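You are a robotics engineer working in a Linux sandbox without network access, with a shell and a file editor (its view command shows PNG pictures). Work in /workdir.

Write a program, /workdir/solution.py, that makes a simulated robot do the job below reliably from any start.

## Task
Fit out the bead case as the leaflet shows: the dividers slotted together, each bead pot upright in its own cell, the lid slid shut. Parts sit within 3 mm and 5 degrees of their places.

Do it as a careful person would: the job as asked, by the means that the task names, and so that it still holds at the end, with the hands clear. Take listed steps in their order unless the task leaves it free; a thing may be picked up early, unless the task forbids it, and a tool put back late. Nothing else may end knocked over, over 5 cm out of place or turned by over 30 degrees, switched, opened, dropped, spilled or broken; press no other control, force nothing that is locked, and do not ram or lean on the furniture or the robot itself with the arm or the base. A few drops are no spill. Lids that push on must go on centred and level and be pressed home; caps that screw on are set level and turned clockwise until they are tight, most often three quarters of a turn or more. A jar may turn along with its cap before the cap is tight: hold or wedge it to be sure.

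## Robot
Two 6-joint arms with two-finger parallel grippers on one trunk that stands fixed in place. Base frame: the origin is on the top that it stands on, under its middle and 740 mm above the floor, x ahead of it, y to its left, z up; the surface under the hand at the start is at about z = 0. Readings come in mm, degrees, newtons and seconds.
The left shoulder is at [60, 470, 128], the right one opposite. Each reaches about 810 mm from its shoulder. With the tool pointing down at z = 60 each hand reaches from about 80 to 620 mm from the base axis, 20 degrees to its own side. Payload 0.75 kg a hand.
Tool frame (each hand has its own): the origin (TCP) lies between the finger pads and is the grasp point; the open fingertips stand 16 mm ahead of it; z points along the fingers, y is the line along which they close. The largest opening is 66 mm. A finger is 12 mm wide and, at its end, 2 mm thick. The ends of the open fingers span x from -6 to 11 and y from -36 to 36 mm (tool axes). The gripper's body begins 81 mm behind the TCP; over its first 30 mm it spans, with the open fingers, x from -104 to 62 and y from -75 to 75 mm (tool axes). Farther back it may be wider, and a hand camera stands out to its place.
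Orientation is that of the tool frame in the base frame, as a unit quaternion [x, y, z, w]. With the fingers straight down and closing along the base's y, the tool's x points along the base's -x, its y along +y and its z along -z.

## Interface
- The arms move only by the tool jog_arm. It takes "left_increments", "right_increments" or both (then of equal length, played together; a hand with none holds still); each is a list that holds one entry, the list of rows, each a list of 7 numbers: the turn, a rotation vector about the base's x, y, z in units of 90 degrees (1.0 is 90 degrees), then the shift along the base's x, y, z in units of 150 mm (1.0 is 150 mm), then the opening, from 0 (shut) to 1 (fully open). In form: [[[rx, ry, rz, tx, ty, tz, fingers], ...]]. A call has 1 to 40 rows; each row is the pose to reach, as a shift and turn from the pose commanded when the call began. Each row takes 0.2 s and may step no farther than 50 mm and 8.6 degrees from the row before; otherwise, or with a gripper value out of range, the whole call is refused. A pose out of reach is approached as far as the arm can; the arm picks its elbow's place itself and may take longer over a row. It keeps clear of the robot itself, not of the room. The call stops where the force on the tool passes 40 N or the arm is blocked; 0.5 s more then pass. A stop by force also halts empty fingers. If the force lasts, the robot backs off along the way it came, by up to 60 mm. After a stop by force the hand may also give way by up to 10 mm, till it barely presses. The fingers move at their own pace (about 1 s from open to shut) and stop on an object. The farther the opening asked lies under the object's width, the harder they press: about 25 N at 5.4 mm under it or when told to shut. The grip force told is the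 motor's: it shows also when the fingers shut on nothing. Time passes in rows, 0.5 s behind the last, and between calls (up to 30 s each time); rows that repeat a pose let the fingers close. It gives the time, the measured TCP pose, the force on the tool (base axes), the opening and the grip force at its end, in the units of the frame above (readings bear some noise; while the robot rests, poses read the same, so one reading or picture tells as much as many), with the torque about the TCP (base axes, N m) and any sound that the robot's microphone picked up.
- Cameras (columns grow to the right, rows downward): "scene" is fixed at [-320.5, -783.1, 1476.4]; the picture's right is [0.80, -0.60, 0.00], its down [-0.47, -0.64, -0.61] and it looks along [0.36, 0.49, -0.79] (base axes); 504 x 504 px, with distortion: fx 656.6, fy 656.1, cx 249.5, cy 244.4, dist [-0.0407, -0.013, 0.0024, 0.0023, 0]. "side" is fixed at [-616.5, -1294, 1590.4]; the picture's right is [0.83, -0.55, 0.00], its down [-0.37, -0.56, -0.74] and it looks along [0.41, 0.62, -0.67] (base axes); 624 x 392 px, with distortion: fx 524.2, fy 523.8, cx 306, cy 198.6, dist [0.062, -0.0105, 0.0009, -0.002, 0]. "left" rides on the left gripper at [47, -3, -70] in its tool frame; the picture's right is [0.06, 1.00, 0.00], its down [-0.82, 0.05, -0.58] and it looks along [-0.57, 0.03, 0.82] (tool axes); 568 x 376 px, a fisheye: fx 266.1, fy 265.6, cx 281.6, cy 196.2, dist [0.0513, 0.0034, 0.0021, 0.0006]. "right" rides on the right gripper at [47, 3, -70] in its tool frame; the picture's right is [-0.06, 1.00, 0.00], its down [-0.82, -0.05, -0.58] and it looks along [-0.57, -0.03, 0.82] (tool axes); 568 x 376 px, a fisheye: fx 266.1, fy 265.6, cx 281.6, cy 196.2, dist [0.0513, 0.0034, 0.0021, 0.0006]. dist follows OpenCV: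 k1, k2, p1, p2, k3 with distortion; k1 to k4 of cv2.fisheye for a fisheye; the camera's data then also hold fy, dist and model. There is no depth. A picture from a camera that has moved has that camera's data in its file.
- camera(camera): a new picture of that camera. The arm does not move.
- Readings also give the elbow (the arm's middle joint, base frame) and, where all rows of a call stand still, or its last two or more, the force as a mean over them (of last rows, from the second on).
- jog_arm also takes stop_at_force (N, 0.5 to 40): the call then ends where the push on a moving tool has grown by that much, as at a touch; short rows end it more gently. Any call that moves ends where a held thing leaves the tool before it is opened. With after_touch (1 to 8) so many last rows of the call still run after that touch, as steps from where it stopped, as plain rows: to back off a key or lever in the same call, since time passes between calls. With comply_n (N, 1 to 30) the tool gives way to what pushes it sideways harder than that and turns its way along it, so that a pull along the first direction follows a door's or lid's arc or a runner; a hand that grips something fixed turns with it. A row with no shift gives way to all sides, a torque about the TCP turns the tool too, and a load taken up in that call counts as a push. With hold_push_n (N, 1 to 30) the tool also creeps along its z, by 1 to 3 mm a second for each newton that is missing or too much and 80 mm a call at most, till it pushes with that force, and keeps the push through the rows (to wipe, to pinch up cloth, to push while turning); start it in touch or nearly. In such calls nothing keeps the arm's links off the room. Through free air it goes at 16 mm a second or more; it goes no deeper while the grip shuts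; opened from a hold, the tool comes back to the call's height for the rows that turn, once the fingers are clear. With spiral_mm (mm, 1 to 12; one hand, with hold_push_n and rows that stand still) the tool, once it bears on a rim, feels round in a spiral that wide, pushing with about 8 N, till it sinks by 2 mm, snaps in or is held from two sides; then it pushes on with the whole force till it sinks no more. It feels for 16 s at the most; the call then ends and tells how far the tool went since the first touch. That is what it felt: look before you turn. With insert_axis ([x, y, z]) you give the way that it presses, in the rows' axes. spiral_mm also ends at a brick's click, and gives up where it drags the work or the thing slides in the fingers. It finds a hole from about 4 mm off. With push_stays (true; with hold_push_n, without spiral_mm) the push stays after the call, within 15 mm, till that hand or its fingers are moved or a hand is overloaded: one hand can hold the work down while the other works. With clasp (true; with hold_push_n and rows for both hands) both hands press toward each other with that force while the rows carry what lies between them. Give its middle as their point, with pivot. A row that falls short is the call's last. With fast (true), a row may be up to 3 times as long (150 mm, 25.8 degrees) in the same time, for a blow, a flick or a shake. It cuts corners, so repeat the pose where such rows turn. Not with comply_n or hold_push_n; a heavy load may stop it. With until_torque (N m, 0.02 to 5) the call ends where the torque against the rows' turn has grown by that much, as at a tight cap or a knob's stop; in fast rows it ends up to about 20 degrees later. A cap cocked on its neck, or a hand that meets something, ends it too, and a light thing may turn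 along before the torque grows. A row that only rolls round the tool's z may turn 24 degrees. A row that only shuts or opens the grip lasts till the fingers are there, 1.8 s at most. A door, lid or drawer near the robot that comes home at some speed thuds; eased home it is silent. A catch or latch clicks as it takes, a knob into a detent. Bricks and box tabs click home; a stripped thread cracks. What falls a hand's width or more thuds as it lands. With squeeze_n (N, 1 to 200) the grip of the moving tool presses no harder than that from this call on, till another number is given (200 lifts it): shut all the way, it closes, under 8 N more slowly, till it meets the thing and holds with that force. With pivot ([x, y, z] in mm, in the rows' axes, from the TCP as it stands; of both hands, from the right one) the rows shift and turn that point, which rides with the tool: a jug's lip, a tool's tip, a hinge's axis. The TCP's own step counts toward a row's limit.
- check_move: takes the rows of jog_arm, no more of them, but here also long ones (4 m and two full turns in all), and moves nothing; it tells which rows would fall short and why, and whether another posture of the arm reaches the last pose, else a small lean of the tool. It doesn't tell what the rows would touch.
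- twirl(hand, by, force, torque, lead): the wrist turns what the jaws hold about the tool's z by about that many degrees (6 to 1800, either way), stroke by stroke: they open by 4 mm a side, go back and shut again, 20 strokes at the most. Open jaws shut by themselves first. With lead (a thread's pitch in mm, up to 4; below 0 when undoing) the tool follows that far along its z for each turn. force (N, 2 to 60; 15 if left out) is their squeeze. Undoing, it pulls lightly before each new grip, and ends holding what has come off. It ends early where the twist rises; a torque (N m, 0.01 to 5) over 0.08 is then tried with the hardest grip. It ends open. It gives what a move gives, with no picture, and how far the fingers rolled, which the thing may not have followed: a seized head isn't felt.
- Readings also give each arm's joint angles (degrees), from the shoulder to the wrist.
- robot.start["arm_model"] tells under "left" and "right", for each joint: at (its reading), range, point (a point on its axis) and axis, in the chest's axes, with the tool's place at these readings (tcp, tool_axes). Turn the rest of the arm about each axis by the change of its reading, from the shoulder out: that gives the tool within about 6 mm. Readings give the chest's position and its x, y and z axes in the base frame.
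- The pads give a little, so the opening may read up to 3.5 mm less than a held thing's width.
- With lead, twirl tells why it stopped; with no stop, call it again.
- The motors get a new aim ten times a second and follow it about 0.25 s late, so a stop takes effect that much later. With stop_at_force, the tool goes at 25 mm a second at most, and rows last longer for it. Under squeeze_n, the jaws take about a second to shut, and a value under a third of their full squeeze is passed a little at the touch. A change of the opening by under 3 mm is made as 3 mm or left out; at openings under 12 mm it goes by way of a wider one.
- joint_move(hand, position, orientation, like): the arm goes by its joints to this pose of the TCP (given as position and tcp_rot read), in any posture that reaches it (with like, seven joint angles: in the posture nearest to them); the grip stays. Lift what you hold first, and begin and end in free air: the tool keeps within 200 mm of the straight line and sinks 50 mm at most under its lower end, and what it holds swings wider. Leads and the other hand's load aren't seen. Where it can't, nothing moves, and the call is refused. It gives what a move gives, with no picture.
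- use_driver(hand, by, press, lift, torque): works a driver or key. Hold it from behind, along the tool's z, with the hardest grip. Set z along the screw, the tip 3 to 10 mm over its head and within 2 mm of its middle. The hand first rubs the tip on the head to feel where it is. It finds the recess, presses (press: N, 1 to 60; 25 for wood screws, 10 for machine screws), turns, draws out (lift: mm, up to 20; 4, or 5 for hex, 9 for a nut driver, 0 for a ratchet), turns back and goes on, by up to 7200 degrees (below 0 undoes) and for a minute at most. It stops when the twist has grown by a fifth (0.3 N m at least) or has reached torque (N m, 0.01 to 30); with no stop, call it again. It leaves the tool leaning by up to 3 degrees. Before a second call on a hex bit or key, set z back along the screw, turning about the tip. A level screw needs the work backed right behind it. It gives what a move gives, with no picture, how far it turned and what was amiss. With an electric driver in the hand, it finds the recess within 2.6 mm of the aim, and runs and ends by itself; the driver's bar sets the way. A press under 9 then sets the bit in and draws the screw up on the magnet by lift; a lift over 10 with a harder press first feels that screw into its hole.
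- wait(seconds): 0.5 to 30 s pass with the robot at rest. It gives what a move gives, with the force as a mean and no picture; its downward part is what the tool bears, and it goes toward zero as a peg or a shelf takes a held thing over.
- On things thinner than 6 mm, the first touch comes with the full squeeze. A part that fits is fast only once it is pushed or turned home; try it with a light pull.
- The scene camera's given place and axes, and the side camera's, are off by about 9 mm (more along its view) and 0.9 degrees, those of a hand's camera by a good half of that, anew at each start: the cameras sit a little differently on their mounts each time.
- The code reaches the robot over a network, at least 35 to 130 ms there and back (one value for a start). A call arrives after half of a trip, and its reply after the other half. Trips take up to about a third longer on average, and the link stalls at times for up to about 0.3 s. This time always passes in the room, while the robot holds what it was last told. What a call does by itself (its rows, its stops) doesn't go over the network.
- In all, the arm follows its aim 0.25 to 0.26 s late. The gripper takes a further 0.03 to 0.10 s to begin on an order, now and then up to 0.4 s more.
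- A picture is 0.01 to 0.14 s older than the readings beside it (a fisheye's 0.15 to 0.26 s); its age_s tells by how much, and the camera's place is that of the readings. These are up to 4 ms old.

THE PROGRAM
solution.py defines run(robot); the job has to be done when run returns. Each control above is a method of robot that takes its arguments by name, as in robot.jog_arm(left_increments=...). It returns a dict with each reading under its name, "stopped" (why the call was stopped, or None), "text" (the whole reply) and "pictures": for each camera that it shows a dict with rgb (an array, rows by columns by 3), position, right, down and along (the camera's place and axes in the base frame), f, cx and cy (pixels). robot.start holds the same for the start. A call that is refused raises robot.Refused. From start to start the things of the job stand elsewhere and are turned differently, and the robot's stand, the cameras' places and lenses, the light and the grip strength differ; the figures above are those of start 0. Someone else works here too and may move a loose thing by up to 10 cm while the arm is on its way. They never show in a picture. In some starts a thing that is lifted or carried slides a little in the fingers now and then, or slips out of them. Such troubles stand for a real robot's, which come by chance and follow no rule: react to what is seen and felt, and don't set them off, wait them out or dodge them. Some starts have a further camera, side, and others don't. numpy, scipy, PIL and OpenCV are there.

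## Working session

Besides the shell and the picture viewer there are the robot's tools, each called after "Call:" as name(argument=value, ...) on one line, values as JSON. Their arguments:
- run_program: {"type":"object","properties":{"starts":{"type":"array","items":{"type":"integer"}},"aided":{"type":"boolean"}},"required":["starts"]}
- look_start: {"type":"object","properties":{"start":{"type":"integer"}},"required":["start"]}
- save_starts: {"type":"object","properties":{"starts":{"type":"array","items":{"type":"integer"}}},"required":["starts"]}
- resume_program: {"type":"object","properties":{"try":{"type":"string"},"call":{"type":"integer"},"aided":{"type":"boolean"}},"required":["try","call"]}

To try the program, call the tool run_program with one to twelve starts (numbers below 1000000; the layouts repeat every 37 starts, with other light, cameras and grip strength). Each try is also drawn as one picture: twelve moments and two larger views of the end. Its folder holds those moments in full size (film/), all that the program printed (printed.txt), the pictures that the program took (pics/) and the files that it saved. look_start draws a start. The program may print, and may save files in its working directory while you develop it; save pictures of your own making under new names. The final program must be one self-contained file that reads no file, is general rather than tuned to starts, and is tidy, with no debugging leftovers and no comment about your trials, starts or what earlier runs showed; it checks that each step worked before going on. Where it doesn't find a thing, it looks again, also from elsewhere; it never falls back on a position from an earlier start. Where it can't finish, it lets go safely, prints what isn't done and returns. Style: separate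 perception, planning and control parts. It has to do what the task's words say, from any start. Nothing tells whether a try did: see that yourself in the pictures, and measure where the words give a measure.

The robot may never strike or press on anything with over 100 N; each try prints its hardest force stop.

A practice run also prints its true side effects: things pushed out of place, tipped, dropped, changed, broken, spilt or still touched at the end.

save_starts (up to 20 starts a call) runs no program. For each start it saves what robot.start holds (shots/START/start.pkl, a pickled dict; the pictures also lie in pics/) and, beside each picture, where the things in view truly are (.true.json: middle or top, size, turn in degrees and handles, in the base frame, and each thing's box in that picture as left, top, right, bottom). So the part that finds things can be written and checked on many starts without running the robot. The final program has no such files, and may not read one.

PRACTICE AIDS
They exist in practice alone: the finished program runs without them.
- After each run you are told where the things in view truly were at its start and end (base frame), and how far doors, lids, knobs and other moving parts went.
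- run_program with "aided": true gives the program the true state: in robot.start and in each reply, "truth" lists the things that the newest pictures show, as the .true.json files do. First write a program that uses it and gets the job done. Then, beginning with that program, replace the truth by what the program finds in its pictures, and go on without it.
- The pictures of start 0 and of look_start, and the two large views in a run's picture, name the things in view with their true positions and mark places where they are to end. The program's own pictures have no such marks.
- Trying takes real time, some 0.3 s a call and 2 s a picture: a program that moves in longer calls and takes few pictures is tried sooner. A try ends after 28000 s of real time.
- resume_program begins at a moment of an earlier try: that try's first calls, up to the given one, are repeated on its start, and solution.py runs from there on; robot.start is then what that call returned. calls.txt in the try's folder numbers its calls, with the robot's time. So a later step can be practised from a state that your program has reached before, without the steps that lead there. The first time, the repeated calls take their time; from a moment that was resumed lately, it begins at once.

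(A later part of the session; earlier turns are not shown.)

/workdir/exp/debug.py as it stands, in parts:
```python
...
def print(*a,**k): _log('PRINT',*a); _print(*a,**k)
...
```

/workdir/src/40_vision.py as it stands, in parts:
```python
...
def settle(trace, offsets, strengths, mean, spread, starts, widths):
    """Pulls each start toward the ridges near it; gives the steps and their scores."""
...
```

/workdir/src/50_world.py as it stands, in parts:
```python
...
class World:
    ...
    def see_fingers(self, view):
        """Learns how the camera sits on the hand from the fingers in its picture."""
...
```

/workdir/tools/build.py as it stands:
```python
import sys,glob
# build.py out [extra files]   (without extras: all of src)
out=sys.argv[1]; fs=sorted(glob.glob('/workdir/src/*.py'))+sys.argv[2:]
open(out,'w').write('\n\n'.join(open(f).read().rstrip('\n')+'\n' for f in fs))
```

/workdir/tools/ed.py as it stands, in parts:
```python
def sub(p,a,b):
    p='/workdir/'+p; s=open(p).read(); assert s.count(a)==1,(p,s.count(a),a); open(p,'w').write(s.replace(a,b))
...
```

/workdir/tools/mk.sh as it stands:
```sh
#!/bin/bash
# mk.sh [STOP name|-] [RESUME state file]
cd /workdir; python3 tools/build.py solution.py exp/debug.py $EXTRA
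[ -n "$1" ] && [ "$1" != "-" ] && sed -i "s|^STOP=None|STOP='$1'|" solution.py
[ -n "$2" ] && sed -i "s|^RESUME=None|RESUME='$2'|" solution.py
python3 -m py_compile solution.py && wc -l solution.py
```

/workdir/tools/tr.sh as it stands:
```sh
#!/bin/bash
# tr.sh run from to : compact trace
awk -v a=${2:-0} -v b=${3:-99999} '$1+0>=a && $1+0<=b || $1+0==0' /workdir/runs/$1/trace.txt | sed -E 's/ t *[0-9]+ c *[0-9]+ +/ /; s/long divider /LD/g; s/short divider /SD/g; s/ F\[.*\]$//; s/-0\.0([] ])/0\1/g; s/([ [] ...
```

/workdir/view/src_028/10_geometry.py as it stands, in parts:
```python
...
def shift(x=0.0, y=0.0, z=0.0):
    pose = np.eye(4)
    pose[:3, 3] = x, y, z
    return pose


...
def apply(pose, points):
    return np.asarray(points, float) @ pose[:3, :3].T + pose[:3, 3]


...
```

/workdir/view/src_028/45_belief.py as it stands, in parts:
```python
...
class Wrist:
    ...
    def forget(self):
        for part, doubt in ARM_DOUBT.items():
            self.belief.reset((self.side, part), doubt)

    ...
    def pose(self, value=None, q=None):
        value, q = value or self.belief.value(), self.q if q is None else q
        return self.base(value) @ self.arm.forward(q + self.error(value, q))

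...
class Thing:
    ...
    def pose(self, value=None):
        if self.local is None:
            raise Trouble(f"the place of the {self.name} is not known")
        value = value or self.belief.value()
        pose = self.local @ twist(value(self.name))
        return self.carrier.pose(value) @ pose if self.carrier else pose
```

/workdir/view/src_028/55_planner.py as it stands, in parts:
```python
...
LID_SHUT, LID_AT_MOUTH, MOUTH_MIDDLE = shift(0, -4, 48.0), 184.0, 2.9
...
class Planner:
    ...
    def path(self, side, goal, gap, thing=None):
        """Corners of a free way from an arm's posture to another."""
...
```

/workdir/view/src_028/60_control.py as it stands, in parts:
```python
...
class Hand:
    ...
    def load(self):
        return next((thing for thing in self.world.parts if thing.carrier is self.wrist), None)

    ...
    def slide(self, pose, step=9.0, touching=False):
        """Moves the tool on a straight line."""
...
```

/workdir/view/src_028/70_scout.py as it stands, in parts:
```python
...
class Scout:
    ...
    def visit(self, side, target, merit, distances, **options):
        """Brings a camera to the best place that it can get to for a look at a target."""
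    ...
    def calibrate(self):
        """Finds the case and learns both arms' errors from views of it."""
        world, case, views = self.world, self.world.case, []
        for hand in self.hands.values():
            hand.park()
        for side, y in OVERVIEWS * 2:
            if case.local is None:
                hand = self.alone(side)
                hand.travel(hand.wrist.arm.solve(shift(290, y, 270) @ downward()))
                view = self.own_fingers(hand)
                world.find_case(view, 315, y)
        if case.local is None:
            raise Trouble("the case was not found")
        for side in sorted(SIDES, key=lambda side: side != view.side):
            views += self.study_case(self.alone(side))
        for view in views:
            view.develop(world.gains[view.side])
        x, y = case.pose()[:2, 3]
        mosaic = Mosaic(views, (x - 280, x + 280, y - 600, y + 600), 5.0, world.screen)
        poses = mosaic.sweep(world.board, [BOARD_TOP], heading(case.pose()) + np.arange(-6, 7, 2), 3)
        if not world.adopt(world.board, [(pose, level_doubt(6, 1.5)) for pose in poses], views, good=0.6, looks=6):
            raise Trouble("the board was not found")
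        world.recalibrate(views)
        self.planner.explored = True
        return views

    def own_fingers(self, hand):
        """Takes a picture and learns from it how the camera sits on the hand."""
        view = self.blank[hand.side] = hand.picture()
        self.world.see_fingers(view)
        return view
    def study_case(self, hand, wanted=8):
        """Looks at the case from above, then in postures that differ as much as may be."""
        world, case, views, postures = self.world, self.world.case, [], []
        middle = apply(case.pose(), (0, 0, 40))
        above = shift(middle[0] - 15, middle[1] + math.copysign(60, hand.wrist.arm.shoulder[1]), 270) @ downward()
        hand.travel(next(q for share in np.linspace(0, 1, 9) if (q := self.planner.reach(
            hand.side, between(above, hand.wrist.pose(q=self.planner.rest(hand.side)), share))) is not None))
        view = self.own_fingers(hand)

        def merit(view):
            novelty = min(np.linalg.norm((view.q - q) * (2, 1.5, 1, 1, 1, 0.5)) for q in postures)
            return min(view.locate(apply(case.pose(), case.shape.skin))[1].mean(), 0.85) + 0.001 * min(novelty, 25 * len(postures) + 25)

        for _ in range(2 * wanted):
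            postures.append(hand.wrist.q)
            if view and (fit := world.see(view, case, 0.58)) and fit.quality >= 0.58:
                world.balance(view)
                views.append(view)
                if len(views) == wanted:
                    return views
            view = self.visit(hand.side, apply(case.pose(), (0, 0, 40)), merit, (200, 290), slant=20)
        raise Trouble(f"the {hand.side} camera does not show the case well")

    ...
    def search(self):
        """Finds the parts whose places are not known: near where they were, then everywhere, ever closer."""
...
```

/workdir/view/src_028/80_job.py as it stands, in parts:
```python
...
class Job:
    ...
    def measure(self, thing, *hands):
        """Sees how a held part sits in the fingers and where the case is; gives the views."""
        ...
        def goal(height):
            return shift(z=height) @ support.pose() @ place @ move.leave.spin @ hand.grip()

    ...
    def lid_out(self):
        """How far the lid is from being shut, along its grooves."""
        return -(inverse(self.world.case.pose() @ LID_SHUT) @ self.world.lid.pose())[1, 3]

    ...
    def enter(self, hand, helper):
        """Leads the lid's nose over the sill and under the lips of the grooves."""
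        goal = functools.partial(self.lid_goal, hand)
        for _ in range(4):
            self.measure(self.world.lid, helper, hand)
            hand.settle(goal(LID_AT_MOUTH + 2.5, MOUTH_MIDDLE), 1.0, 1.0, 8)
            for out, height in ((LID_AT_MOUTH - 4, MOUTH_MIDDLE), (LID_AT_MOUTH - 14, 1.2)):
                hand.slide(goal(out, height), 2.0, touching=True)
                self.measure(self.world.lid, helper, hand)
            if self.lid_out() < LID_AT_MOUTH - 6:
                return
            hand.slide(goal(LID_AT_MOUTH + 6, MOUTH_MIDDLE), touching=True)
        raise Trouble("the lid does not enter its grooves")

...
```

```bash
cd /workdir && cat > /tmp/pp.py <<'E'
import pickle,sys,numpy as np
log=pickle.load(open('runs/%s/log.pkl'%sys.argv[1],'rb')); last=None
for k,(n,a,r) in enumerate(log):
    tr=r.get('truth')
    if tr and k>int(sys.argv[2]) and n=='camera':
        s=' '.join('%s%s y%d'%(x['name'].split()[0][:4],x['centre'],x['yaw']) for x in tr if x['name'].split()[0] in sys.argv[3:] )
        if s!=last: print(k,s); last=s
E
python3 /tmp/pp.py 028_start154 455 purple wooden sliding; tools/tr.sh 028_start154 519 600 | grep -v "see lid\|nose" | head -70
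```

```text
457 purp[252.0, 51.0, 66.0] y161 slid[257.0, -255.0, 31.0] y-90 wood[305.0, -10.0, 41.0] y-90
467 purp[252.0, 51.0, 37.0] y161 slid[257.0, -255.0, 31.0] y-90 wood[305.0, -10.0, 41.0] y-90
523 purp[252.0, 51.0, 37.0] y161 slid[305.0, -213.0, 93.0] y-90 wood[305.0, -10.0, 41.0] y-90
527 purp[252.0, 51.0, 37.0] y161 slid[305.0, -208.0, 74.0] y-90 wood[305.0, -10.0, 41.0] y-90
532 purp[252.0, 51.0, 37.0] y161 slid[306.0, -204.0, 73.0] y-90 wood[305.0, -10.0, 41.0] y-90
544 purp[252.0, 51.0, 37.0] y161 slid[306.0, -198.0, 71.0] y-91 wood[305.0, -10.0, 41.0] y-90
547 purp[252.0, 52.0, 37.0] y161 slid[308.0, -197.0, 69.0] y-90 wood[306.0, -9.0, 41.0] y-90
550 purp[252.0, 52.0, 37.0] y161 slid[305.0, -204.0, 72.0] y-90 wood[306.0, -9.0, 41.0] y-90
555 purp[252.0, 52.0, 37.0] y161 slid[307.0, -197.0, 71.0] y-90 wood[306.0, -9.0, 41.0] y-90
558 purp[252.0, 53.0, 37.0] y161 slid[309.0, -196.0, 68.0] y-90 wood[306.0, -8.0, 41.0] y-90
561 purp[252.0, 53.0, 37.0] y161 slid[307.0, -203.0, 72.0] y-90 wood[306.0, -8.0, 41.0] y-90
566 purp[252.0, 53.0, 37.0] y161 slid[307.0, -193.0, 72.0] y-90 wood[306.0, -8.0, 41.0] y-90
569 purp[252.0, 53.0, 37.0] y161 slid[307.0, -183.0, 71.0] y-90 wood[306.0, -8.0, 41.0] y-90
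572 purp[252.0, 53.0, 37.0] y161 slid[307.0, -133.0, 71.0] y-90 wood[306.0, -8.0, 41.0] y-90
575 purp[252.0, 53.0, 37.0] y161 slid[307.0, -83.0, 71.0] y-90 wood[306.0, -8.0, 41.0] y-90
578 purp[252.0, 52.0, 37.0] y161 slid[307.0, -35.0, 71.0] y-90 wood[306.0, -8.0, 41.0] y-90
581 purp[252.0, 52.0, 37.0] y161 slid[307.0, -12.0, 71.0] y-90 wood[306.0, -8.0, 41.0] y-90
587 purp[252.0, 52.0, 37.0] y161 slid[307.0, -13.0, 71.0] y-90 wood[306.0, -9.0, 41.0] y-90
519 fingers 0 -> 13.5
520 slide r to[266 -328 99] miss[1.2 -2.7] gap13.5
521 travel r at[314 -287 105] q[35 -4 119 1 67 34] gap13.5
522 travel l at[240 -89 159] q[78 31 62 -19 64 77] gap66.0
526 slide r to[314 -280 85] miss[0.8 -0.5] gap13.5
529 slide r to[314 -276 85] miss[3.1 -2.4] gap13.5
530 slide r to[314 -276 85] miss[0.6 -1.8] gap13.5
531 slide r to[314 -276 85] miss[0.3 -1.3] gap13.5
534 travel l at[310 108 117] q[49 8 104 21 53 -52] gap66.0
536 slide l to[310 103 90] miss[1.3 0.3] gap66.0
538 slide l to[310 98 72] miss[1.5 0] gap66.0
539 slide l to[310 96 72] miss[0.4 0] gap66.0
541 see case 0.61 l0.61,r-,l0.61,r- [0 -19.6 29.0 -0.3] TRUE[305 -10 41] yaw0
542 slide r to[315 -274 85] miss[0.9 0.4] gap13.5
543 slide r to[315 -268 85] miss[3.8 -3.3] gap13.5
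546 slide r to[314 -258 83] miss[13.4 -5.8] gap13.5
548 see case 0.64 l0.64,r-,l0.69,r- [-0.1 -19.3 29.6 -0.3] TRUE[306 -9 41] yaw0
549 slide r to[314 -277 85] miss[1.6 -1.8] gap13.5
552 slide r to[314 -273 85] miss[1.7 -1.3] gap13.5
553 slide r to[314 -273 85] miss[0.4 -0.6] gap13.5
554 slide r to[314 -267 85] miss[3.0 -2.8] gap13.5
557 slide r to[314 -257 83] miss[13.3 -6.7] gap13.5
559 see case 0.65 l0.65,r-,l0.69,r- [-0.1 -19.0 30.6 -0.3] TRUE[306 -8 41] yaw0
560 slide r to[315 -276 85] miss[1.4 -1.1] gap13.5
563 slide r to[315 -272 85] miss[1.6 -2.0] gap13.5
564 slide r to[315 -272 85] miss[0.9 -0.8] gap13.5
565 slide r to[315 -266 85] miss[0.8 -0.5] gap13.5
568 slide r to[315 -256 83] miss[0.3 -0.6] gap13.5
570 see case 0.56 l0.56,r-,l0.56,r-,l0.56,r- [0 -18.7 30.9 -0.3] TRUE[306 -8 41] yaw0
571 slide r to[315 -206 83] miss[1.4 0.3] gap13.5
573 see case 0.53 l0.55,r0.23,l0.55,r0.23,l0.55,r0.22 [0 -18.7 30.8 -0.3] TRUE[306 -8 41] yaw0
574 slide r to[315 -156 83] miss[0.7 0.8] gap13.5
576 see case 0.54 l0.54,r-,l0.55,r-,l0.55,r- [0 -18.5 30.8 -0.3] TRUE[306 -8 41] yaw0
577 slide r to[315 -107 83] miss[1.4 0.7] gap13.5
579 see case 0.53 l0.53,r-,l0.55,r-,l0.56,r- [0.1 -18.4 30.6 -0.3] TRUE[306 -8 41] yaw0
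580 slide r to[315 -82 83] miss[3.5 -0.9] gap13.5
582 see case 0.57 l0.59,r0.45,l0.60,r0.45,l0.60,r0.45 [0.1 -18.4 30.5 -0.3] TRUE[306 -8 41] yaw0
583 slide r to[315 -85 83] miss[0 -0.2] gap13.5
584 fingers 24 -> 24.5
585 slide r to[316 -85 128] miss[0.3 1.1] gap24.5
586 slide l to[312 108 117] miss[0.5 0.4] gap66.0
589 travel l at[333 438 280] q[8 -16 97 -0 99 8] gap66.0
591 travel r at[369 -86 113] q[40 45 48 30 109 -144] gap65.8
592 see case 0.50 r0.50,r0.50,r0.50 [0.1 -18.6 30.4 -0.3] TRUE[306 -9 41] yaw0
594 travel r at[336 -431 280] q[8 -16 97 0 99 8] gap65.8
594 PRINT Done.
```

```bash
cd /workdir && tools/tr.sh 028_start154 527 569 | grep -E "see lid|nose|slide r" | cut -c1-150; sleep 420; cat view/calrep.txt
```

```text
528 see lid 0.63 l0.61,r0.68,l0.62,r0.69 [-0.6 -197.4 51.0] rot[0.2 0.1 0] TRUE[0 -198 51] yaw0 tilt1
529 slide r to[314 -276 85] miss[3.1 -2.4] gap13.5
529 nose[-2.1 -7.1 0.5 -2.1 -7.3 1.5]
530 slide r to[314 -276 85] miss[0.6 -1.8] gap13.5
530 nose[-0.5 -5.4 1.1 -0.5 -5.3 1.8]
531 slide r to[314 -276 85] miss[0.3 -1.3] gap13.5
531 nose[0 -5.1 1.6 0 -4.9 2.2]
533 see lid 0.62 l0.60,r0.67,l0.62,r0.66 [0 -193.0 49.9] rot[-0.2 0.2 -0.1] TRUE[1 -194 50] yaw0 tilt1
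541 see lid 0.56 l0.50,r0.66,l0.49,r0.66,l0.48,r0.67 [0.4 -192.4 50.7] rot[-0.3 0.1 -0.1] TRUE[1 -194 50] yaw0 tilt1
542 slide r to[315 -274 85] miss[0.9 0.4] gap13.5
542 nose[-0.3 -1.6 3.1 -0.3 -2.1 2.6]
543 slide r to[315 -268 85] miss[3.8 -3.3] gap13.5
543 nose[0.7 0.3 -0.4 0.7 1.6 0.5]
545 see lid 0.59 l0.58,r0.61,l0.61,r0.62 [0 -186.9 49.4] rot[0 0.7 -0.4] TRUE[1 -188 48] yaw-1 tilt1
546 slide r to[314 -258 83] miss[13.4 -5.8] gap13.5
546 nose[4.2 1.2 -4.6 4.2 2.7 -3.8]
548 see lid 0.52 l0.49,r0.58,l0.53,r0.68,l0.54,r0.66 [2.9 -186.5 45.7] rot[-0.9 0.6 -0.4] TRUE[2 -188 46] yaw0 tilt1
549 slide r to[314 -277 85] miss[1.6 -1.8] gap13.5
549 nose[0.5 -5.4 1.4 0.6 -4.5 1.1]
551 see lid 0.58 l0.56,r0.64,l0.56,r0.63 [-0.5 -193.0 50.1] rot[0.3 0 -0.1] TRUE[-1 -195 49] yaw0 tilt1
552 slide r to[314 -273 85] miss[1.7 -1.3] gap13.5
552 nose[-0.2 -4.1 1.6 -0.2 -3.6 2.2]
553 slide r to[314 -273 85] miss[0.4 -0.6] gap13.5
553 nose[0.2 -2.1 3.1 0.2 -2.1 2.8]
554 slide r to[314 -267 85] miss[3.0 -2.8] gap13.5
554 nose[1.0 1.1 0.1 1.0 1.1 0.3]
556 see lid 0.59 l0.56,r0.65,l0.55,r0.64 [0.8 -186.9 49.1] rot[-0.3 0.1 0.1] TRUE[1 -188 48] yaw0 tilt1
557 slide r to[314 -257 83] miss[13.3 -6.7] gap13.5
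557 nose[4.5 1.4 -5.5 4.5 2.7 -4.7]
559 see lid 0.53 l0.49,r0.61,l0.49,r0.66,l0.52,r0.54 [3.2 -186.4 44.9] rot[-1.1 0.4 -0.3] TRUE[3 -188 45] yaw0 tilt1
560 slide r to[315 -276 85] miss[1.4 -1.1] gap13.5
560 nose[1.0 -5.3 1.8 1.0 -5.1 1.8]
562 see lid 0.60 l0.58,r0.64,l0.58,r0.64 [0.4 -193.5 50.3] rot[0 0 0.0] TRUE[1 -195 49] yaw0 tilt0
563 slide r to[315 -272 85] miss[1.6 -2.0] gap13.5
563 nose[-0.7 -3.9 0.9 -0.7 -3.8 1.4]
564 slide r to[315 -272 85] miss[0.9 -0.8] gap13.5
564 nose[-0.7 -3.1 2.1 -0.7 -3.2 2.5]
565 slide r to[315 -266 85] miss[0.8 -0.5] gap13.5
565 nose[0.6 4.3 2.4 0.6 4.5 2.4]
567 see lid 0.57 l0.55,r0.62,l0.55,r0.62,l0.55,r0.63 [0.5 -183.5 50.3] rot[-0.2 -0.1 -0.2] TRUE[1 -185 49] yaw0 tilt0
568 slide r to[315 -256 83] miss[0.3 -0.6] gap13.5
568 nose[0.3 14.0 0.7 0.3 14.1 0.8]
024:41 F1 |r 68 66* 63 70 73 72 70 68 |l 70* 70* 71 70 70 67 65 72 T59
024:37 F1 |r 76 74* 78 77 75 78 78 76 |l 69* 79* 75* 78 74 77 70 75 T66
024:42 F1 |r 78 75* 77 77 75 73 77 80 |l 77* 71* 75 71 75 71 70 75 T53
024:46 F1 |r 77 75 77 77 76 74 78 75 |l 81* 81* 78* 82 79 80 75 77 T57
024:51 F1 |r 75 71* 79 74 75 74 74 74 |l 76* 75* 75 78 73 72 78 80 T69
024:55 F1 |r 80 74* 79 79 74 78 79 77 |l 75* 75* 78* 71 72 72 80 75 T76
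024:60 F1 |r 69 76* 75 72 76 77 81 74 |l 78* 79* 76 80 79 84 80 78 T63
024:62 F1 |r 79 74* 78 82 81 75 80 78 |l 74* 76* 73* 71 75 74 75 73 T73
024:64 F1 |r 84 79* 85 83 83 82 80 84 |l 81* 74 84 80 79 69 81 84 T54
024:70 F1 |r 73 69* 70 74 73 75 68 71 |l 71* 66* 72 68 76 70 74 69 T67
024:71 F1 |r 72 75* 85 80 77 77 79 79 |l 76* 76* 74 77 76 71 76 73 T57
024:73 F1 |r 79 72* 79 83 82 83 72 75 |l 68* 69* 71 71 67 70 71 69 T70
025:75 F1 |r 71 67* 66 72 72 68 71 69 |l 74* 73 73 73 75 69 70 70 T56
025:81 F1 |r 80 74 75 80 79 71 78 86 |l 74* 83* 80 79 77 80 83 82 T52
025:80 F1 |r 79 74* 80 80 73 73 75 77 |l 78* 81* 80* 80 79 77 80 84 T66
025:84 F1 |r 78 71 77 75 78 73 75 77 |l 79* 76* 76* 82 78 76 80 79 T63
025:85 F1 |r 80 74* 81 83 82 79 82 76 |l 82* 83 83 77 73 80 79 81 T60
```

```bash
cd /workdir && cat > /tmp/le.py <<'E'
import glob,re,numpy as np
for f in sorted(glob.glob('runs/02[5-8]_*/trace.txt')):
    N=[]
    for l in open(f):
        if 'nose[' in l: N.append(list(map(float,re.search(r'nose\[(.*)\]',l).group(1).split())))
        if 'slide r to' in l or 'slide l to' in l: pass
    N=np.array(N)
    if not len(N): continue
    y=(N[:,1]+N[:,4])/2; out=[]
    for k in range(1,len(N)-1):
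        if y[k]>-0.3 and y[k-1]<=-0.3 and y[k-1]>-6: out.append('x%.1f z%.1f/%.1f -> y%.1f x%.1f z%.1f -> %.0f'%(N[k-1,0],N[k-1,2],N[k-1,5],y[k],N[k,0],(N[k,2]+N[k,5])/2,y[k+1]))
    print(f.split('/')[1][1:].replace('_start',':'),' ; '.join(out))
E
python3 /tmp/le.py
```

```text
25:75 x0.8 z3.4/3.1 -> y3.4 x-0.8 z2.0 -> 14
25:80 x-0.4 z2.1/2.6 -> y3.9 x0.4 z2.6 -> 14
25:81 x-0.6 z2.4/2.6 -> y1.6 x-0.7 z0.4 -> 3 ; x-0.1 z3.6/3.4 -> y3.4 x-1.1 z2.9 -> 13
25:84 x-0.1 z2.9/2.8 -> y2.8 x1.1 z1.6 -> 13
25:86 x-0.6 z3.2/3.2 -> y1.1 x1.4 z1.9 -> 3 ; x0.4 z3.0/3.1 -> y2.7 x-1.0 z1.2 -> 13
25:89 x-0.2 z3.2/2.9 -> y2.4 x-0.9 z1.5 -> 13
25:94 x-0.9 z2.8/2.6 -> y3.5 x-0.8 z2.4 -> 14
25:95 x0.1 z2.0/2.4 -> y5.2 x0.7 z2.1 -> 13
25:96 x-0.7 z2.1/2.3 -> y3.0 x-1.4 z1.6 -> 14
26:100 x-0.5 z2.3/2.8 -> y3.7 x-0.0 z0.8 -> 14
26:102 x-0.1 z3.1/3.1 -> y4.0 x1.0 z2.0 -> 12
26:103 x-0.6 z2.7/3.1 -> y3.2 x0.4 z2.8 -> 13
26:104 x0.2 z3.0/2.9 -> y3.3 x-1.1 z2.1 -> 15
26:105 x0.2 z0.5/1.0 -> y13.3 x0.5 z-0.3 -> 61
26:106 x0.1 z2.7/2.7 -> y3.4 x-0.4 z2.4 -> 15 ; x0.3 z2.4/2.5 -> y0.8 x0.9 z0.6 -> 3 ; x0.5 z2.0/2.5 -> y4.0 x0.5 z1.9 -> 14
26:109 x0.5 z3.1/2.5 -> y1.2 x0.4 z0.7 -> 4 ; x0.2 z3.3/2.9 -> y2.6 x-0.0 z1.5 -> 13
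26:110 x0.3 z2.9/2.9 -> y2.2 x-1.1 z1.1 -> 13
26:85 x0.4 z2.8/2.6 -> y3.1 x0.5 z1.8 -> 14
26:91 x0.8 z1.9/2.3 -> y3.3 x1.0 z3.2 -> 13 ; x-0.2 z3.0/3.2 -> y0.6 x1.7 z-0.8 -> 3 ; x-0.3 z2.6/2.8 -> y0.7 x1.6 z0.6 -> 3 ; x-0.4 z2.4/2.7 -> y4.7 x0.4 z1.7 -> 15
26:93 x-0.5 z3.1/3.1 -> y3.7 x-1.1 z3.0 -> 13
26:98 x-0.0 z3.4/3.1 -> y3.6 x0.8 z2.4 -> 13
27:112 x0.3 z2.0/2.1 -> y1.0 x0.2 z0.5 -> 3 ; x0.3 z2.8/2.3 -> y3.1 x-1.7 z1.2 -> 14
27:116 x-0.4 z2.2/2.2 -> y2.7 x-0.6 z2.5 -> 13
27:123 x-0.3 z3.0/3.5 -> y3.4 x0.4 z0.7 -> 14
27:127 x-0.6 z2.0/2.5 -> y3.0 x-0.3 z2.2 -> 14
27:129 x0.5 z2.3/2.7 -> y0.9 x4.7 z1.9 -> 6 ; x0.4 z3.4/3.5 -> y2.9 x0.7 z2.3 -> 14
27:133 x-0.4 z2.5/2.6 -> y3.5 x-0.6 z2.4 -> 13
28:150 x-0.1 z3.8/3.4 -> y3.8 x-0.1 z2.2 -> 14
28:152 x-0.1 z2.8/2.8 -> y2.8 x0.0 z2.7 -> 13
28:154 x-0.3 z3.1/2.6 -> y1.0 x0.7 z0.0 -> 2 ; x0.2 z3.1/2.8 -> y1.1 x1.0 z0.2 -> 2 ; x-0.7 z2.1/2.5 -> y4.4 x0.6 z2.4 -> 14
28:156 x-0.5 z2.6/2.6 -> y3.8 x-0.0 z2.3 -> 13
28:162 x0.4 z2.9/3.3 -> y4.9 x0.4 z2.7 -> 15
28:163 x-0.5 z2.9/3.0 -> y3.5 x-0.2 z2.3 -> 14
28:168 x-0.2 z2.2/2.6 -> y2.8 x0.5 z2.0 -> 13
28:169 x-0.7 z3.3/3.3 -> y3.3 x0.0 z2.5 -> 14
28:171 x0.5 z2.0/2.2 -> y4.2 x0.9 z2.8 -> 13
28:173 x-0.3 z3.0/2.6 -> y1.0 x0.4 z0.9 -> 3 ; x0.5 z2.4/2.7 -> y2.8 x-0.3 z1.4 -> 15
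```

```bash
cd /workdir && python3 - <<'E'
import sys; sys.path.insert(0,'tools')
from ed import sub
sub('src/70_scout.py','''        """Looks at the case from above, then in postures that differ as much as may be."""
        world, case, views, postures = self.world, self.world.case, [], []
        middle = apply(case.pose(), (0, 0, 40))
        above = shift(middle[0] - 15,''','''        """Looks at the case from above, then in very different postures; begins anew if the views disagree."""
        world, case, views, postures, misfits = self.world, self.world.case, [], [], 0
        middle = apply(case.pose(), (0, 0, 40))
        above = shift(middle[0] - 35,''')
sub('src/70_scout.py','''        for _ in range(2 * wanted):
''','''        for _ in range(5 * wanted):
''')
sub('src/70_scout.py','''                    return views
            view = self.visit(''','''                    return views
            elif view and (misfits := misfits + 1) in (2, 6):
                views.clear()
                hand.wrist.forget()
                world.see_fingers(view)
            view = self.visit(''')
sub('src/80_job.py','''        for _ in range(4):
            self.measure(self.world.lid, helper, hand)
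            hand.settle(goal(LID_AT_MOUTH + 2.5, MOUTH_MIDDLE), 1.0, 1.0, 8)
            for out, height in ((LID_AT_MOUTH - 4, MOUTH_MIDDLE), (LID_AT_MOUTH - 14, 1.2)):
                hand.slide(goal(out, height), 2.0, touching=True)
                self.measure(self.world.lid, helper, hand)
            if self.lid_out() < LID_AT_MOUTH - 6:
                return
''','''        for _ in range(6):
            self.measure(self.world.lid, helper, hand)
            hand.settle(goal(LID_AT_MOUTH + 2.5, MOUTH_MIDDLE), 1.0, 1.0, 8)
            for depth, height, least in ((4, MOUTH_MIDDLE, 1.7), (14, 1.2, 6)):
                hand.slide(goal(LID_AT_MOUTH - depth, height), 2.0, touching=True)
                if self.lid_out() > LID_AT_MOUTH - least:
                    break
                self.measure(self.world.lid, helper, hand)
            if self.lid_out() < LID_AT_MOUTH - 6:
                return
''')
sub('src/80_job.py','''        """Leads the lid's nose over the sill and under the lips of the grooves."""''','''        """Leads the lid's nose over the sill and under the lips of the grooves; draws back where it catches."""''')
E
sleep 400; tail -n +18 view/calrep.txt
```

```text
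025:86 F1 |r 81 73 80 79 76 77 82 78 |l 68* 70* 70* 74 73 70 69 73 T86
025:89 F1 |r 74 76* 80 77 71 78 76 73 |l 80* 75 76 72 76 72 76 73 T79
025:91 F1 |r 80 78* 79 80 79 75 80 78 |l 78* 76* 73 74 74 73 78 74 T74
025:93 F1 |r 78 74* 83 81 83 84 80 77 |l 84* 82* 82* 84 82 77 76 78 T77
025:94 F1 |r 76 73* 79 79 74 78 77 77 |l 82* 79 77 78 77 80 76 81 T51
025:95 F1 |r 74 69* 73 71 68 71 71 71 |l 80* 80* 76 79 76 81 74 77 T58
025:96 F1 |r 74 67 65* 72 63 71 67 69 |l 70* 74* 76 80 71 75 74 74 T62
026:100 F1 |r 75 73* 75 76 77 76 74 79 |l 79* 87* 78 81 81 75 80 87 T64
026:102 F1 |r 71 74* 78 80 75 78 83 77 |l 75* 80* 84 83 81 80 78 79 68 T57
026:103 F1 |r 73 73* 78 79 76 80 76 74 |l 75* 77* 78* 78 79 78 76 74 T67
026:104 F1 |r 79 73* 82 77 77 80 78 74 |l 80* 82* 81* 75 83 78 79 81 T68
026:105 F1 |r 81 70* 78 81 78 79 80 79 |l 78* 79* 78 83 80 81 81 80 T62
026:106 F1 |r 76 73* 78 75 73 77 76 76 |l 73* 74* 74* 77 76 74 76 73 T64
026:109 F1 |r 75 74* 77 75 77 74 75 67 |l 78* 74* 69* 73 72 73 76 73 T65
026:110 F1 |r 78 71* 72 80 78 76 72 79 |l 71* 73* 71* 74 73 69 74 72 T72
026:85 F1 |r 79 74* 83 83 74 76 71 81 |l 79* 79* 81 85 80 76 81 80 T63
026:91 F1 |r 80 78* 79 79 80 80 79 80 |l 78* 76 74 75 71 72 75 76 T57
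026:93 F1 |r 82 78* 84 77 82 84 84 78 |l 80* 80* 73 80 80 78 84 80 T59
026:98 F1 |r 75 70 76 73 74 78 77 70 |l 80* 78* 79 74 79 73 78 79 T55
027:111 F1 |r 75 71* 74 69 75 73 75 74 |l 73* 74* 73 72 76 72 73 72 T60
027:112 F1 |r 79 78* 76 81 79 69 81 80 |l 70* 75 69 74 75 66 71 71 64 T53
027:116 F1 |r 76 76* 84 80 79 80 80 76 |l 73* 70* 74* 72 73 70 69 78 T70
027:118 F1 |r 70 66 75 69 70 75 72 71 |l 77* 74* 74* 75 75 71 75 74 T58
027:121 F1 |r 80 72 82 79 75 76 81 76 |l 71* 81* 79* 81 74 81 75 76 T56
027:123 F1 |r 76 68* 69 67 69 73 72 70 |l 78* 79* 83 81 77 81 76 84 79 76 78 76 79 82 82 T57
```

```bash
cd /workdir && tools/tr.sh 028_start162 366 385 | cut -c1-150; echo; tools/tr.sh 028_start169 358 376 | cut -c1-150; echo;  tools/tr.sh 028_start163 270 296 | cut -c1-150 | grep -v slide; tools/tr.sh 028_start163 488 503 | cut -c1-150 | grep -v slide
```

```text
366 slide l to[301 37 129] miss[2.1 0.7] gap46.2
367 see teal pot 0.76 l0.76 [0 -0.8 25.2] ax[0 0] TRUE[1 -1 25] yaw-83 tilt0
367 === FIT blue pot
367 ROUTE blue pot left grip[0.00 0.00 -1.00] take(c0.01 gap58 room33.6) to[298 -21 37] lean0 leave(c0.16 gap46 room5.6)
368 travel l at[261 323 132] q[38 -17 126 -4 69 5] gap58.4
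369 see blue pot 0.69 l0.69,l0.69 [-40.8 286.3 20.2] ax[-0.2 -0.1] TRUE[-41 286 20] yaw217 tilt0
370 slide l to[260 324 77] miss[1.4 -0.2] gap58.4
371 slide l to[260 324 77] miss[1.3 0.9] gap58.4
372 slide l to[260 324 77] miss[0.5 -0.2] gap58.4
373 PRINT Trying the blue pot again: the place of the blue pot is not known
374 slide l to[260 325 101] miss[0.4 0] gap58.4
375 travel l at[350 82 153] q[43 30 66 26 90 -12] gap65.9
376 see red pot 0.71 l0.71,l0.72 [52.3 58.5 25.1] ax[0 -0.1] TRUE[52 58 25] yaw134 tilt0
376 see orange pot 0.69 l0.69,l0.70 [52.4 0 25.0] ax[0.1 0] TRUE[53 0 25] yaw39 tilt0
376 see yellow pot 0.73 l0.73 [52.4 -61.3 25.1] ax[0 0] TRUE[53 -61 25] yaw97 tilt0
376 see green pot 0.52 l0.52,l0.57 [0.8 59.6 25.0] ax[0 -0.1] TRUE[1 59 25] yaw-46 tilt0
376 see teal pot 0.72 l0.72 [0.1 -0.7 25.0] ax[0.1 -0.1] TRUE[1 -1 25] yaw-83 tilt0
377 travel l at[256 269 188] q[64 -10 112 -28 86 -67] gap65.9
380 travel l at[168 353 182] q[24 -54 142 17 74 139] gap65.9
381 adopt blue pot 0.78 36 [-19.4 338.2 19.6] ax[-0.3 0]
381 ROUTE blue pot left grip[0.00 0.00 -1.00] take(c0.02 gap58 room24.0) to[299 -21 37] lean0 leave(c0.16 gap46 room5.6)
382 travel l at[284 379 129] q[24 -18 128 -4 69 7] gap58.0
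383 see blue pot 0.75 l0.75 [-19.0 338.0 19.7] ax[-0.3 0] TRUE[-18 338 20] yaw212 tilt0
384 slide l to[283 377 76] miss[0.6 -0.7] gap58.0
385 see blue pot 0.61 l0.61,l0.62 [-18.8 338.1 19.9] ax[-0.2 -0.1] TRUE[-18 338 20] yaw212 tilt0

358 slide r to[305 -65 129] miss[0.3 -0.1] gap46.2
359 see blue pot 0.75 r0.75 [0.2 -58.8 25.2] ax[0 0.0] TRUE[1 -59 25] yaw73 tilt0
359 === FIT purple pot
359 ROUTE purple pot left grip[-0.21 0.09 -0.97] take(c0.01 gap58 room15.2) to[253 52 37] lean0 leave(c0.43 gap41 room2.0)
360 travel r at[325 -434 281] q[8 -16 97 -0 99 8] gap66.0
361 travel l at[446 172 128] q[37 38 53 1 103 8] gap58.0
362 see purple pot 0.78 l0.78 [135.3 186.7 19.9] ax[-0.1 -0.2] TRUE[136 186 20] yaw-45 tilt0
363 slide l to[446 173 75] miss[0.7 -0.3] gap58.0
364 PRINT Trying the purple pot again: the place of the purple pot is not known
365 slide l to[446 172 100] miss[0.5 -0.6] gap58.0
366 travel l at[334 437 280] q[8 -16 97 -0 99 8] gap66.0
367 travel r at[280 15 166] q[80 44 44 -40 100 -49] gap66.0
368 see red pot 0.63 r0.63,r0.64 [51.6 59.9 25.2] ax[0 0.0] TRUE[53 60 25] yaw134 tilt0
368 see orange pot 0.79 r0.79 [52.2 -0.8 25.2] ax[0.1 0] TRUE[53 -1 25] yaw130 tilt0
368 see yellow pot 0.76 r0.76 [52.1 -60.1 25.0] ax[0 0.0] TRUE[53 -60 25] yaw195 tilt0
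368 see green pot 0.67 r0.67,r0.70 [-0.2 59.8 24.9] ax[0 0] TRUE[1 59 25] yaw204 tilt0
368 see teal pot 0.87 r0.87 [-1.1 -0.3 25.2] ax[0.1 0] TRUE[0 -1 25] yaw163 tilt0
368 see blue pot 0.73 r0.73 [0.1 -58.4 24.9] ax[0.1 0] TRUE[1 -59 25] yaw73 tilt0
369 travel r at[324 -434 280] q[8 -16 97 0 99 8] gap66.0
370 travel l at[432 149 189] q[31 23 67 23 88 87] gap66.0
372 travel l at[504 223 166] q[19 44 38 28 112 74] gap66.0
373 adopt purple pot 0.57 36 [83.9 207.9 19.8] ax[-0.1 -0.1]
373 ROUTE purple pot left grip[-0.21 0.09 -0.97] take(c0.01 gap58 room28.9) to[253 52 37] lean0 leave(c0.43 gap41 room2.0)
374 travel l at[395 193 127] q[40 25 76 -1 93 -3] gap58.0
375 see purple pot 0.87 l0.87 [83.6 207.5 19.6] ax[-0.1 -0.1] TRUE[84 207 20] yaw-45 tilt0
376 slide l to[393 193 75] miss[1.1 -0.6] gap58.0

270 adopt orange pot 0.56 2 [-187.1 164.7 5.5] ax[-57.0 -5.1]
270 cap 4.6
270 ROUTE orange pot left grip[1.00 0.00 0.00] take(c0.07 gap58 room13.7) to[253 168 30] lean90 leave(c0.04 gap46 room13.9)
271 travel l at[119 153 109] q[80 -2 116 -3 68 -95] gap57.8
272 see orange pot 0.68 l0.68,l0.68 [-186.6 164.8 6.2] ax[-57.1 -4.9] TRUE[-187 164 6] yaw5 tilt90
274 see orange pot 0.59 l0.59,l0.59 [-186.5 164.8 6.4] ax[-57.1 -4.8] TRUE[-187 164 6] yaw5 tilt90
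277 fingers 0 -> 34.3
280 travel l at[254 169 108] q[57 5 108 -1 70 57] gap34.3
281 see orange pot 0.54 l0.43,l0.54,l0.53 [-54.6 181.7 81.4] ax[57.3 -0.6] TRUE[-57 182 84] yaw181 tilt91
281 PRINT Trying the orange pot again: the orange pot sits otherwise in the fingers than planned
284 ROUTE orange pot left grip[1.00 0.00 0.01] take(c0.00 gap0 room0.0) to[253 168 30] lean90 leave(c0.04 gap45 room16.4)
285 travel l at[253 169 112] q[57 4 108 -2 70 58] gap34.3
286 see orange pot 0.54 l0.54,l0.54,l0.55 [-55.0 181.2 86.2] ax[57.3 0.3] TRUE[-57 181 88] yaw181 tilt90
288 see orange pot 0.51 l0.51,l0.53,l0.53 [-54.9 181.0 46.4] ax[57.3 0.7] TRUE[-57 181 48] yaw182 tilt90
292 fingers 46 -> 46.2
294 see orange pot 0.64 l0.64,l0.64 [-56.0 180.3 16.7] ax[57.2 0.7] TRUE[-57 180 18] yaw182 tilt90
295 travel l at[215 182 115] q[48 -15 135 35 43 -46] gap66.0
296 adopt orange pot 0.60 2 [-54.9 177.2 16.2] ax[57.3 0.8]
296 cap 3.8
296 ROUTE orange pot left grip[0.71 0.00 -0.71] take(c0.33 gap58 room2.1) to[359 -13 37] lean0 leave(c0.39 gap46 room3.1)
490 see purple pot 0.66 r0.66,r0.69 [156.3 -26.5 20.1] ax[-0.1 0] 
494 fingers 0 -> 34.6
496 travel r at[262 44 127] q[65 37 55 12 80 96] gap34.6
497 see purple pot 0.68 r0.57,r0.68 [-50.0 59.8 86.5] ax[-5.0 2.8] TRUE[-52 60 87] yaw121 tilt0
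497 PRINT Trying the purple pot again: the purple pot sits otherwise in the fingers than planned
499 ROUTE purple pot right grip[-0.30 0.08 -0.95] take(c0.00 gap0 room0.0) to[256 47 37] lean0 leave(c0.45 gap41 room3.1)
500 travel r at[263 43 128] q[63 36 57 18 79 93] gap34.6
501 see purple pot 0.69 r0.69,r0.70 [-51.4 60.7 87.9] ax[-1.4 0.6] TRUE[-53 62 89] yaw122 tilt6
503 see purple pot 0.70 r0.70,r0.70 [-50.4 60.7 54.5] ax[-1.1 0.6] TRUE[-52 62 56] yaw122 tilt7
```

```bash
cd /workdir && tools/mk.sh -
```

```text
2372 solution.py
```

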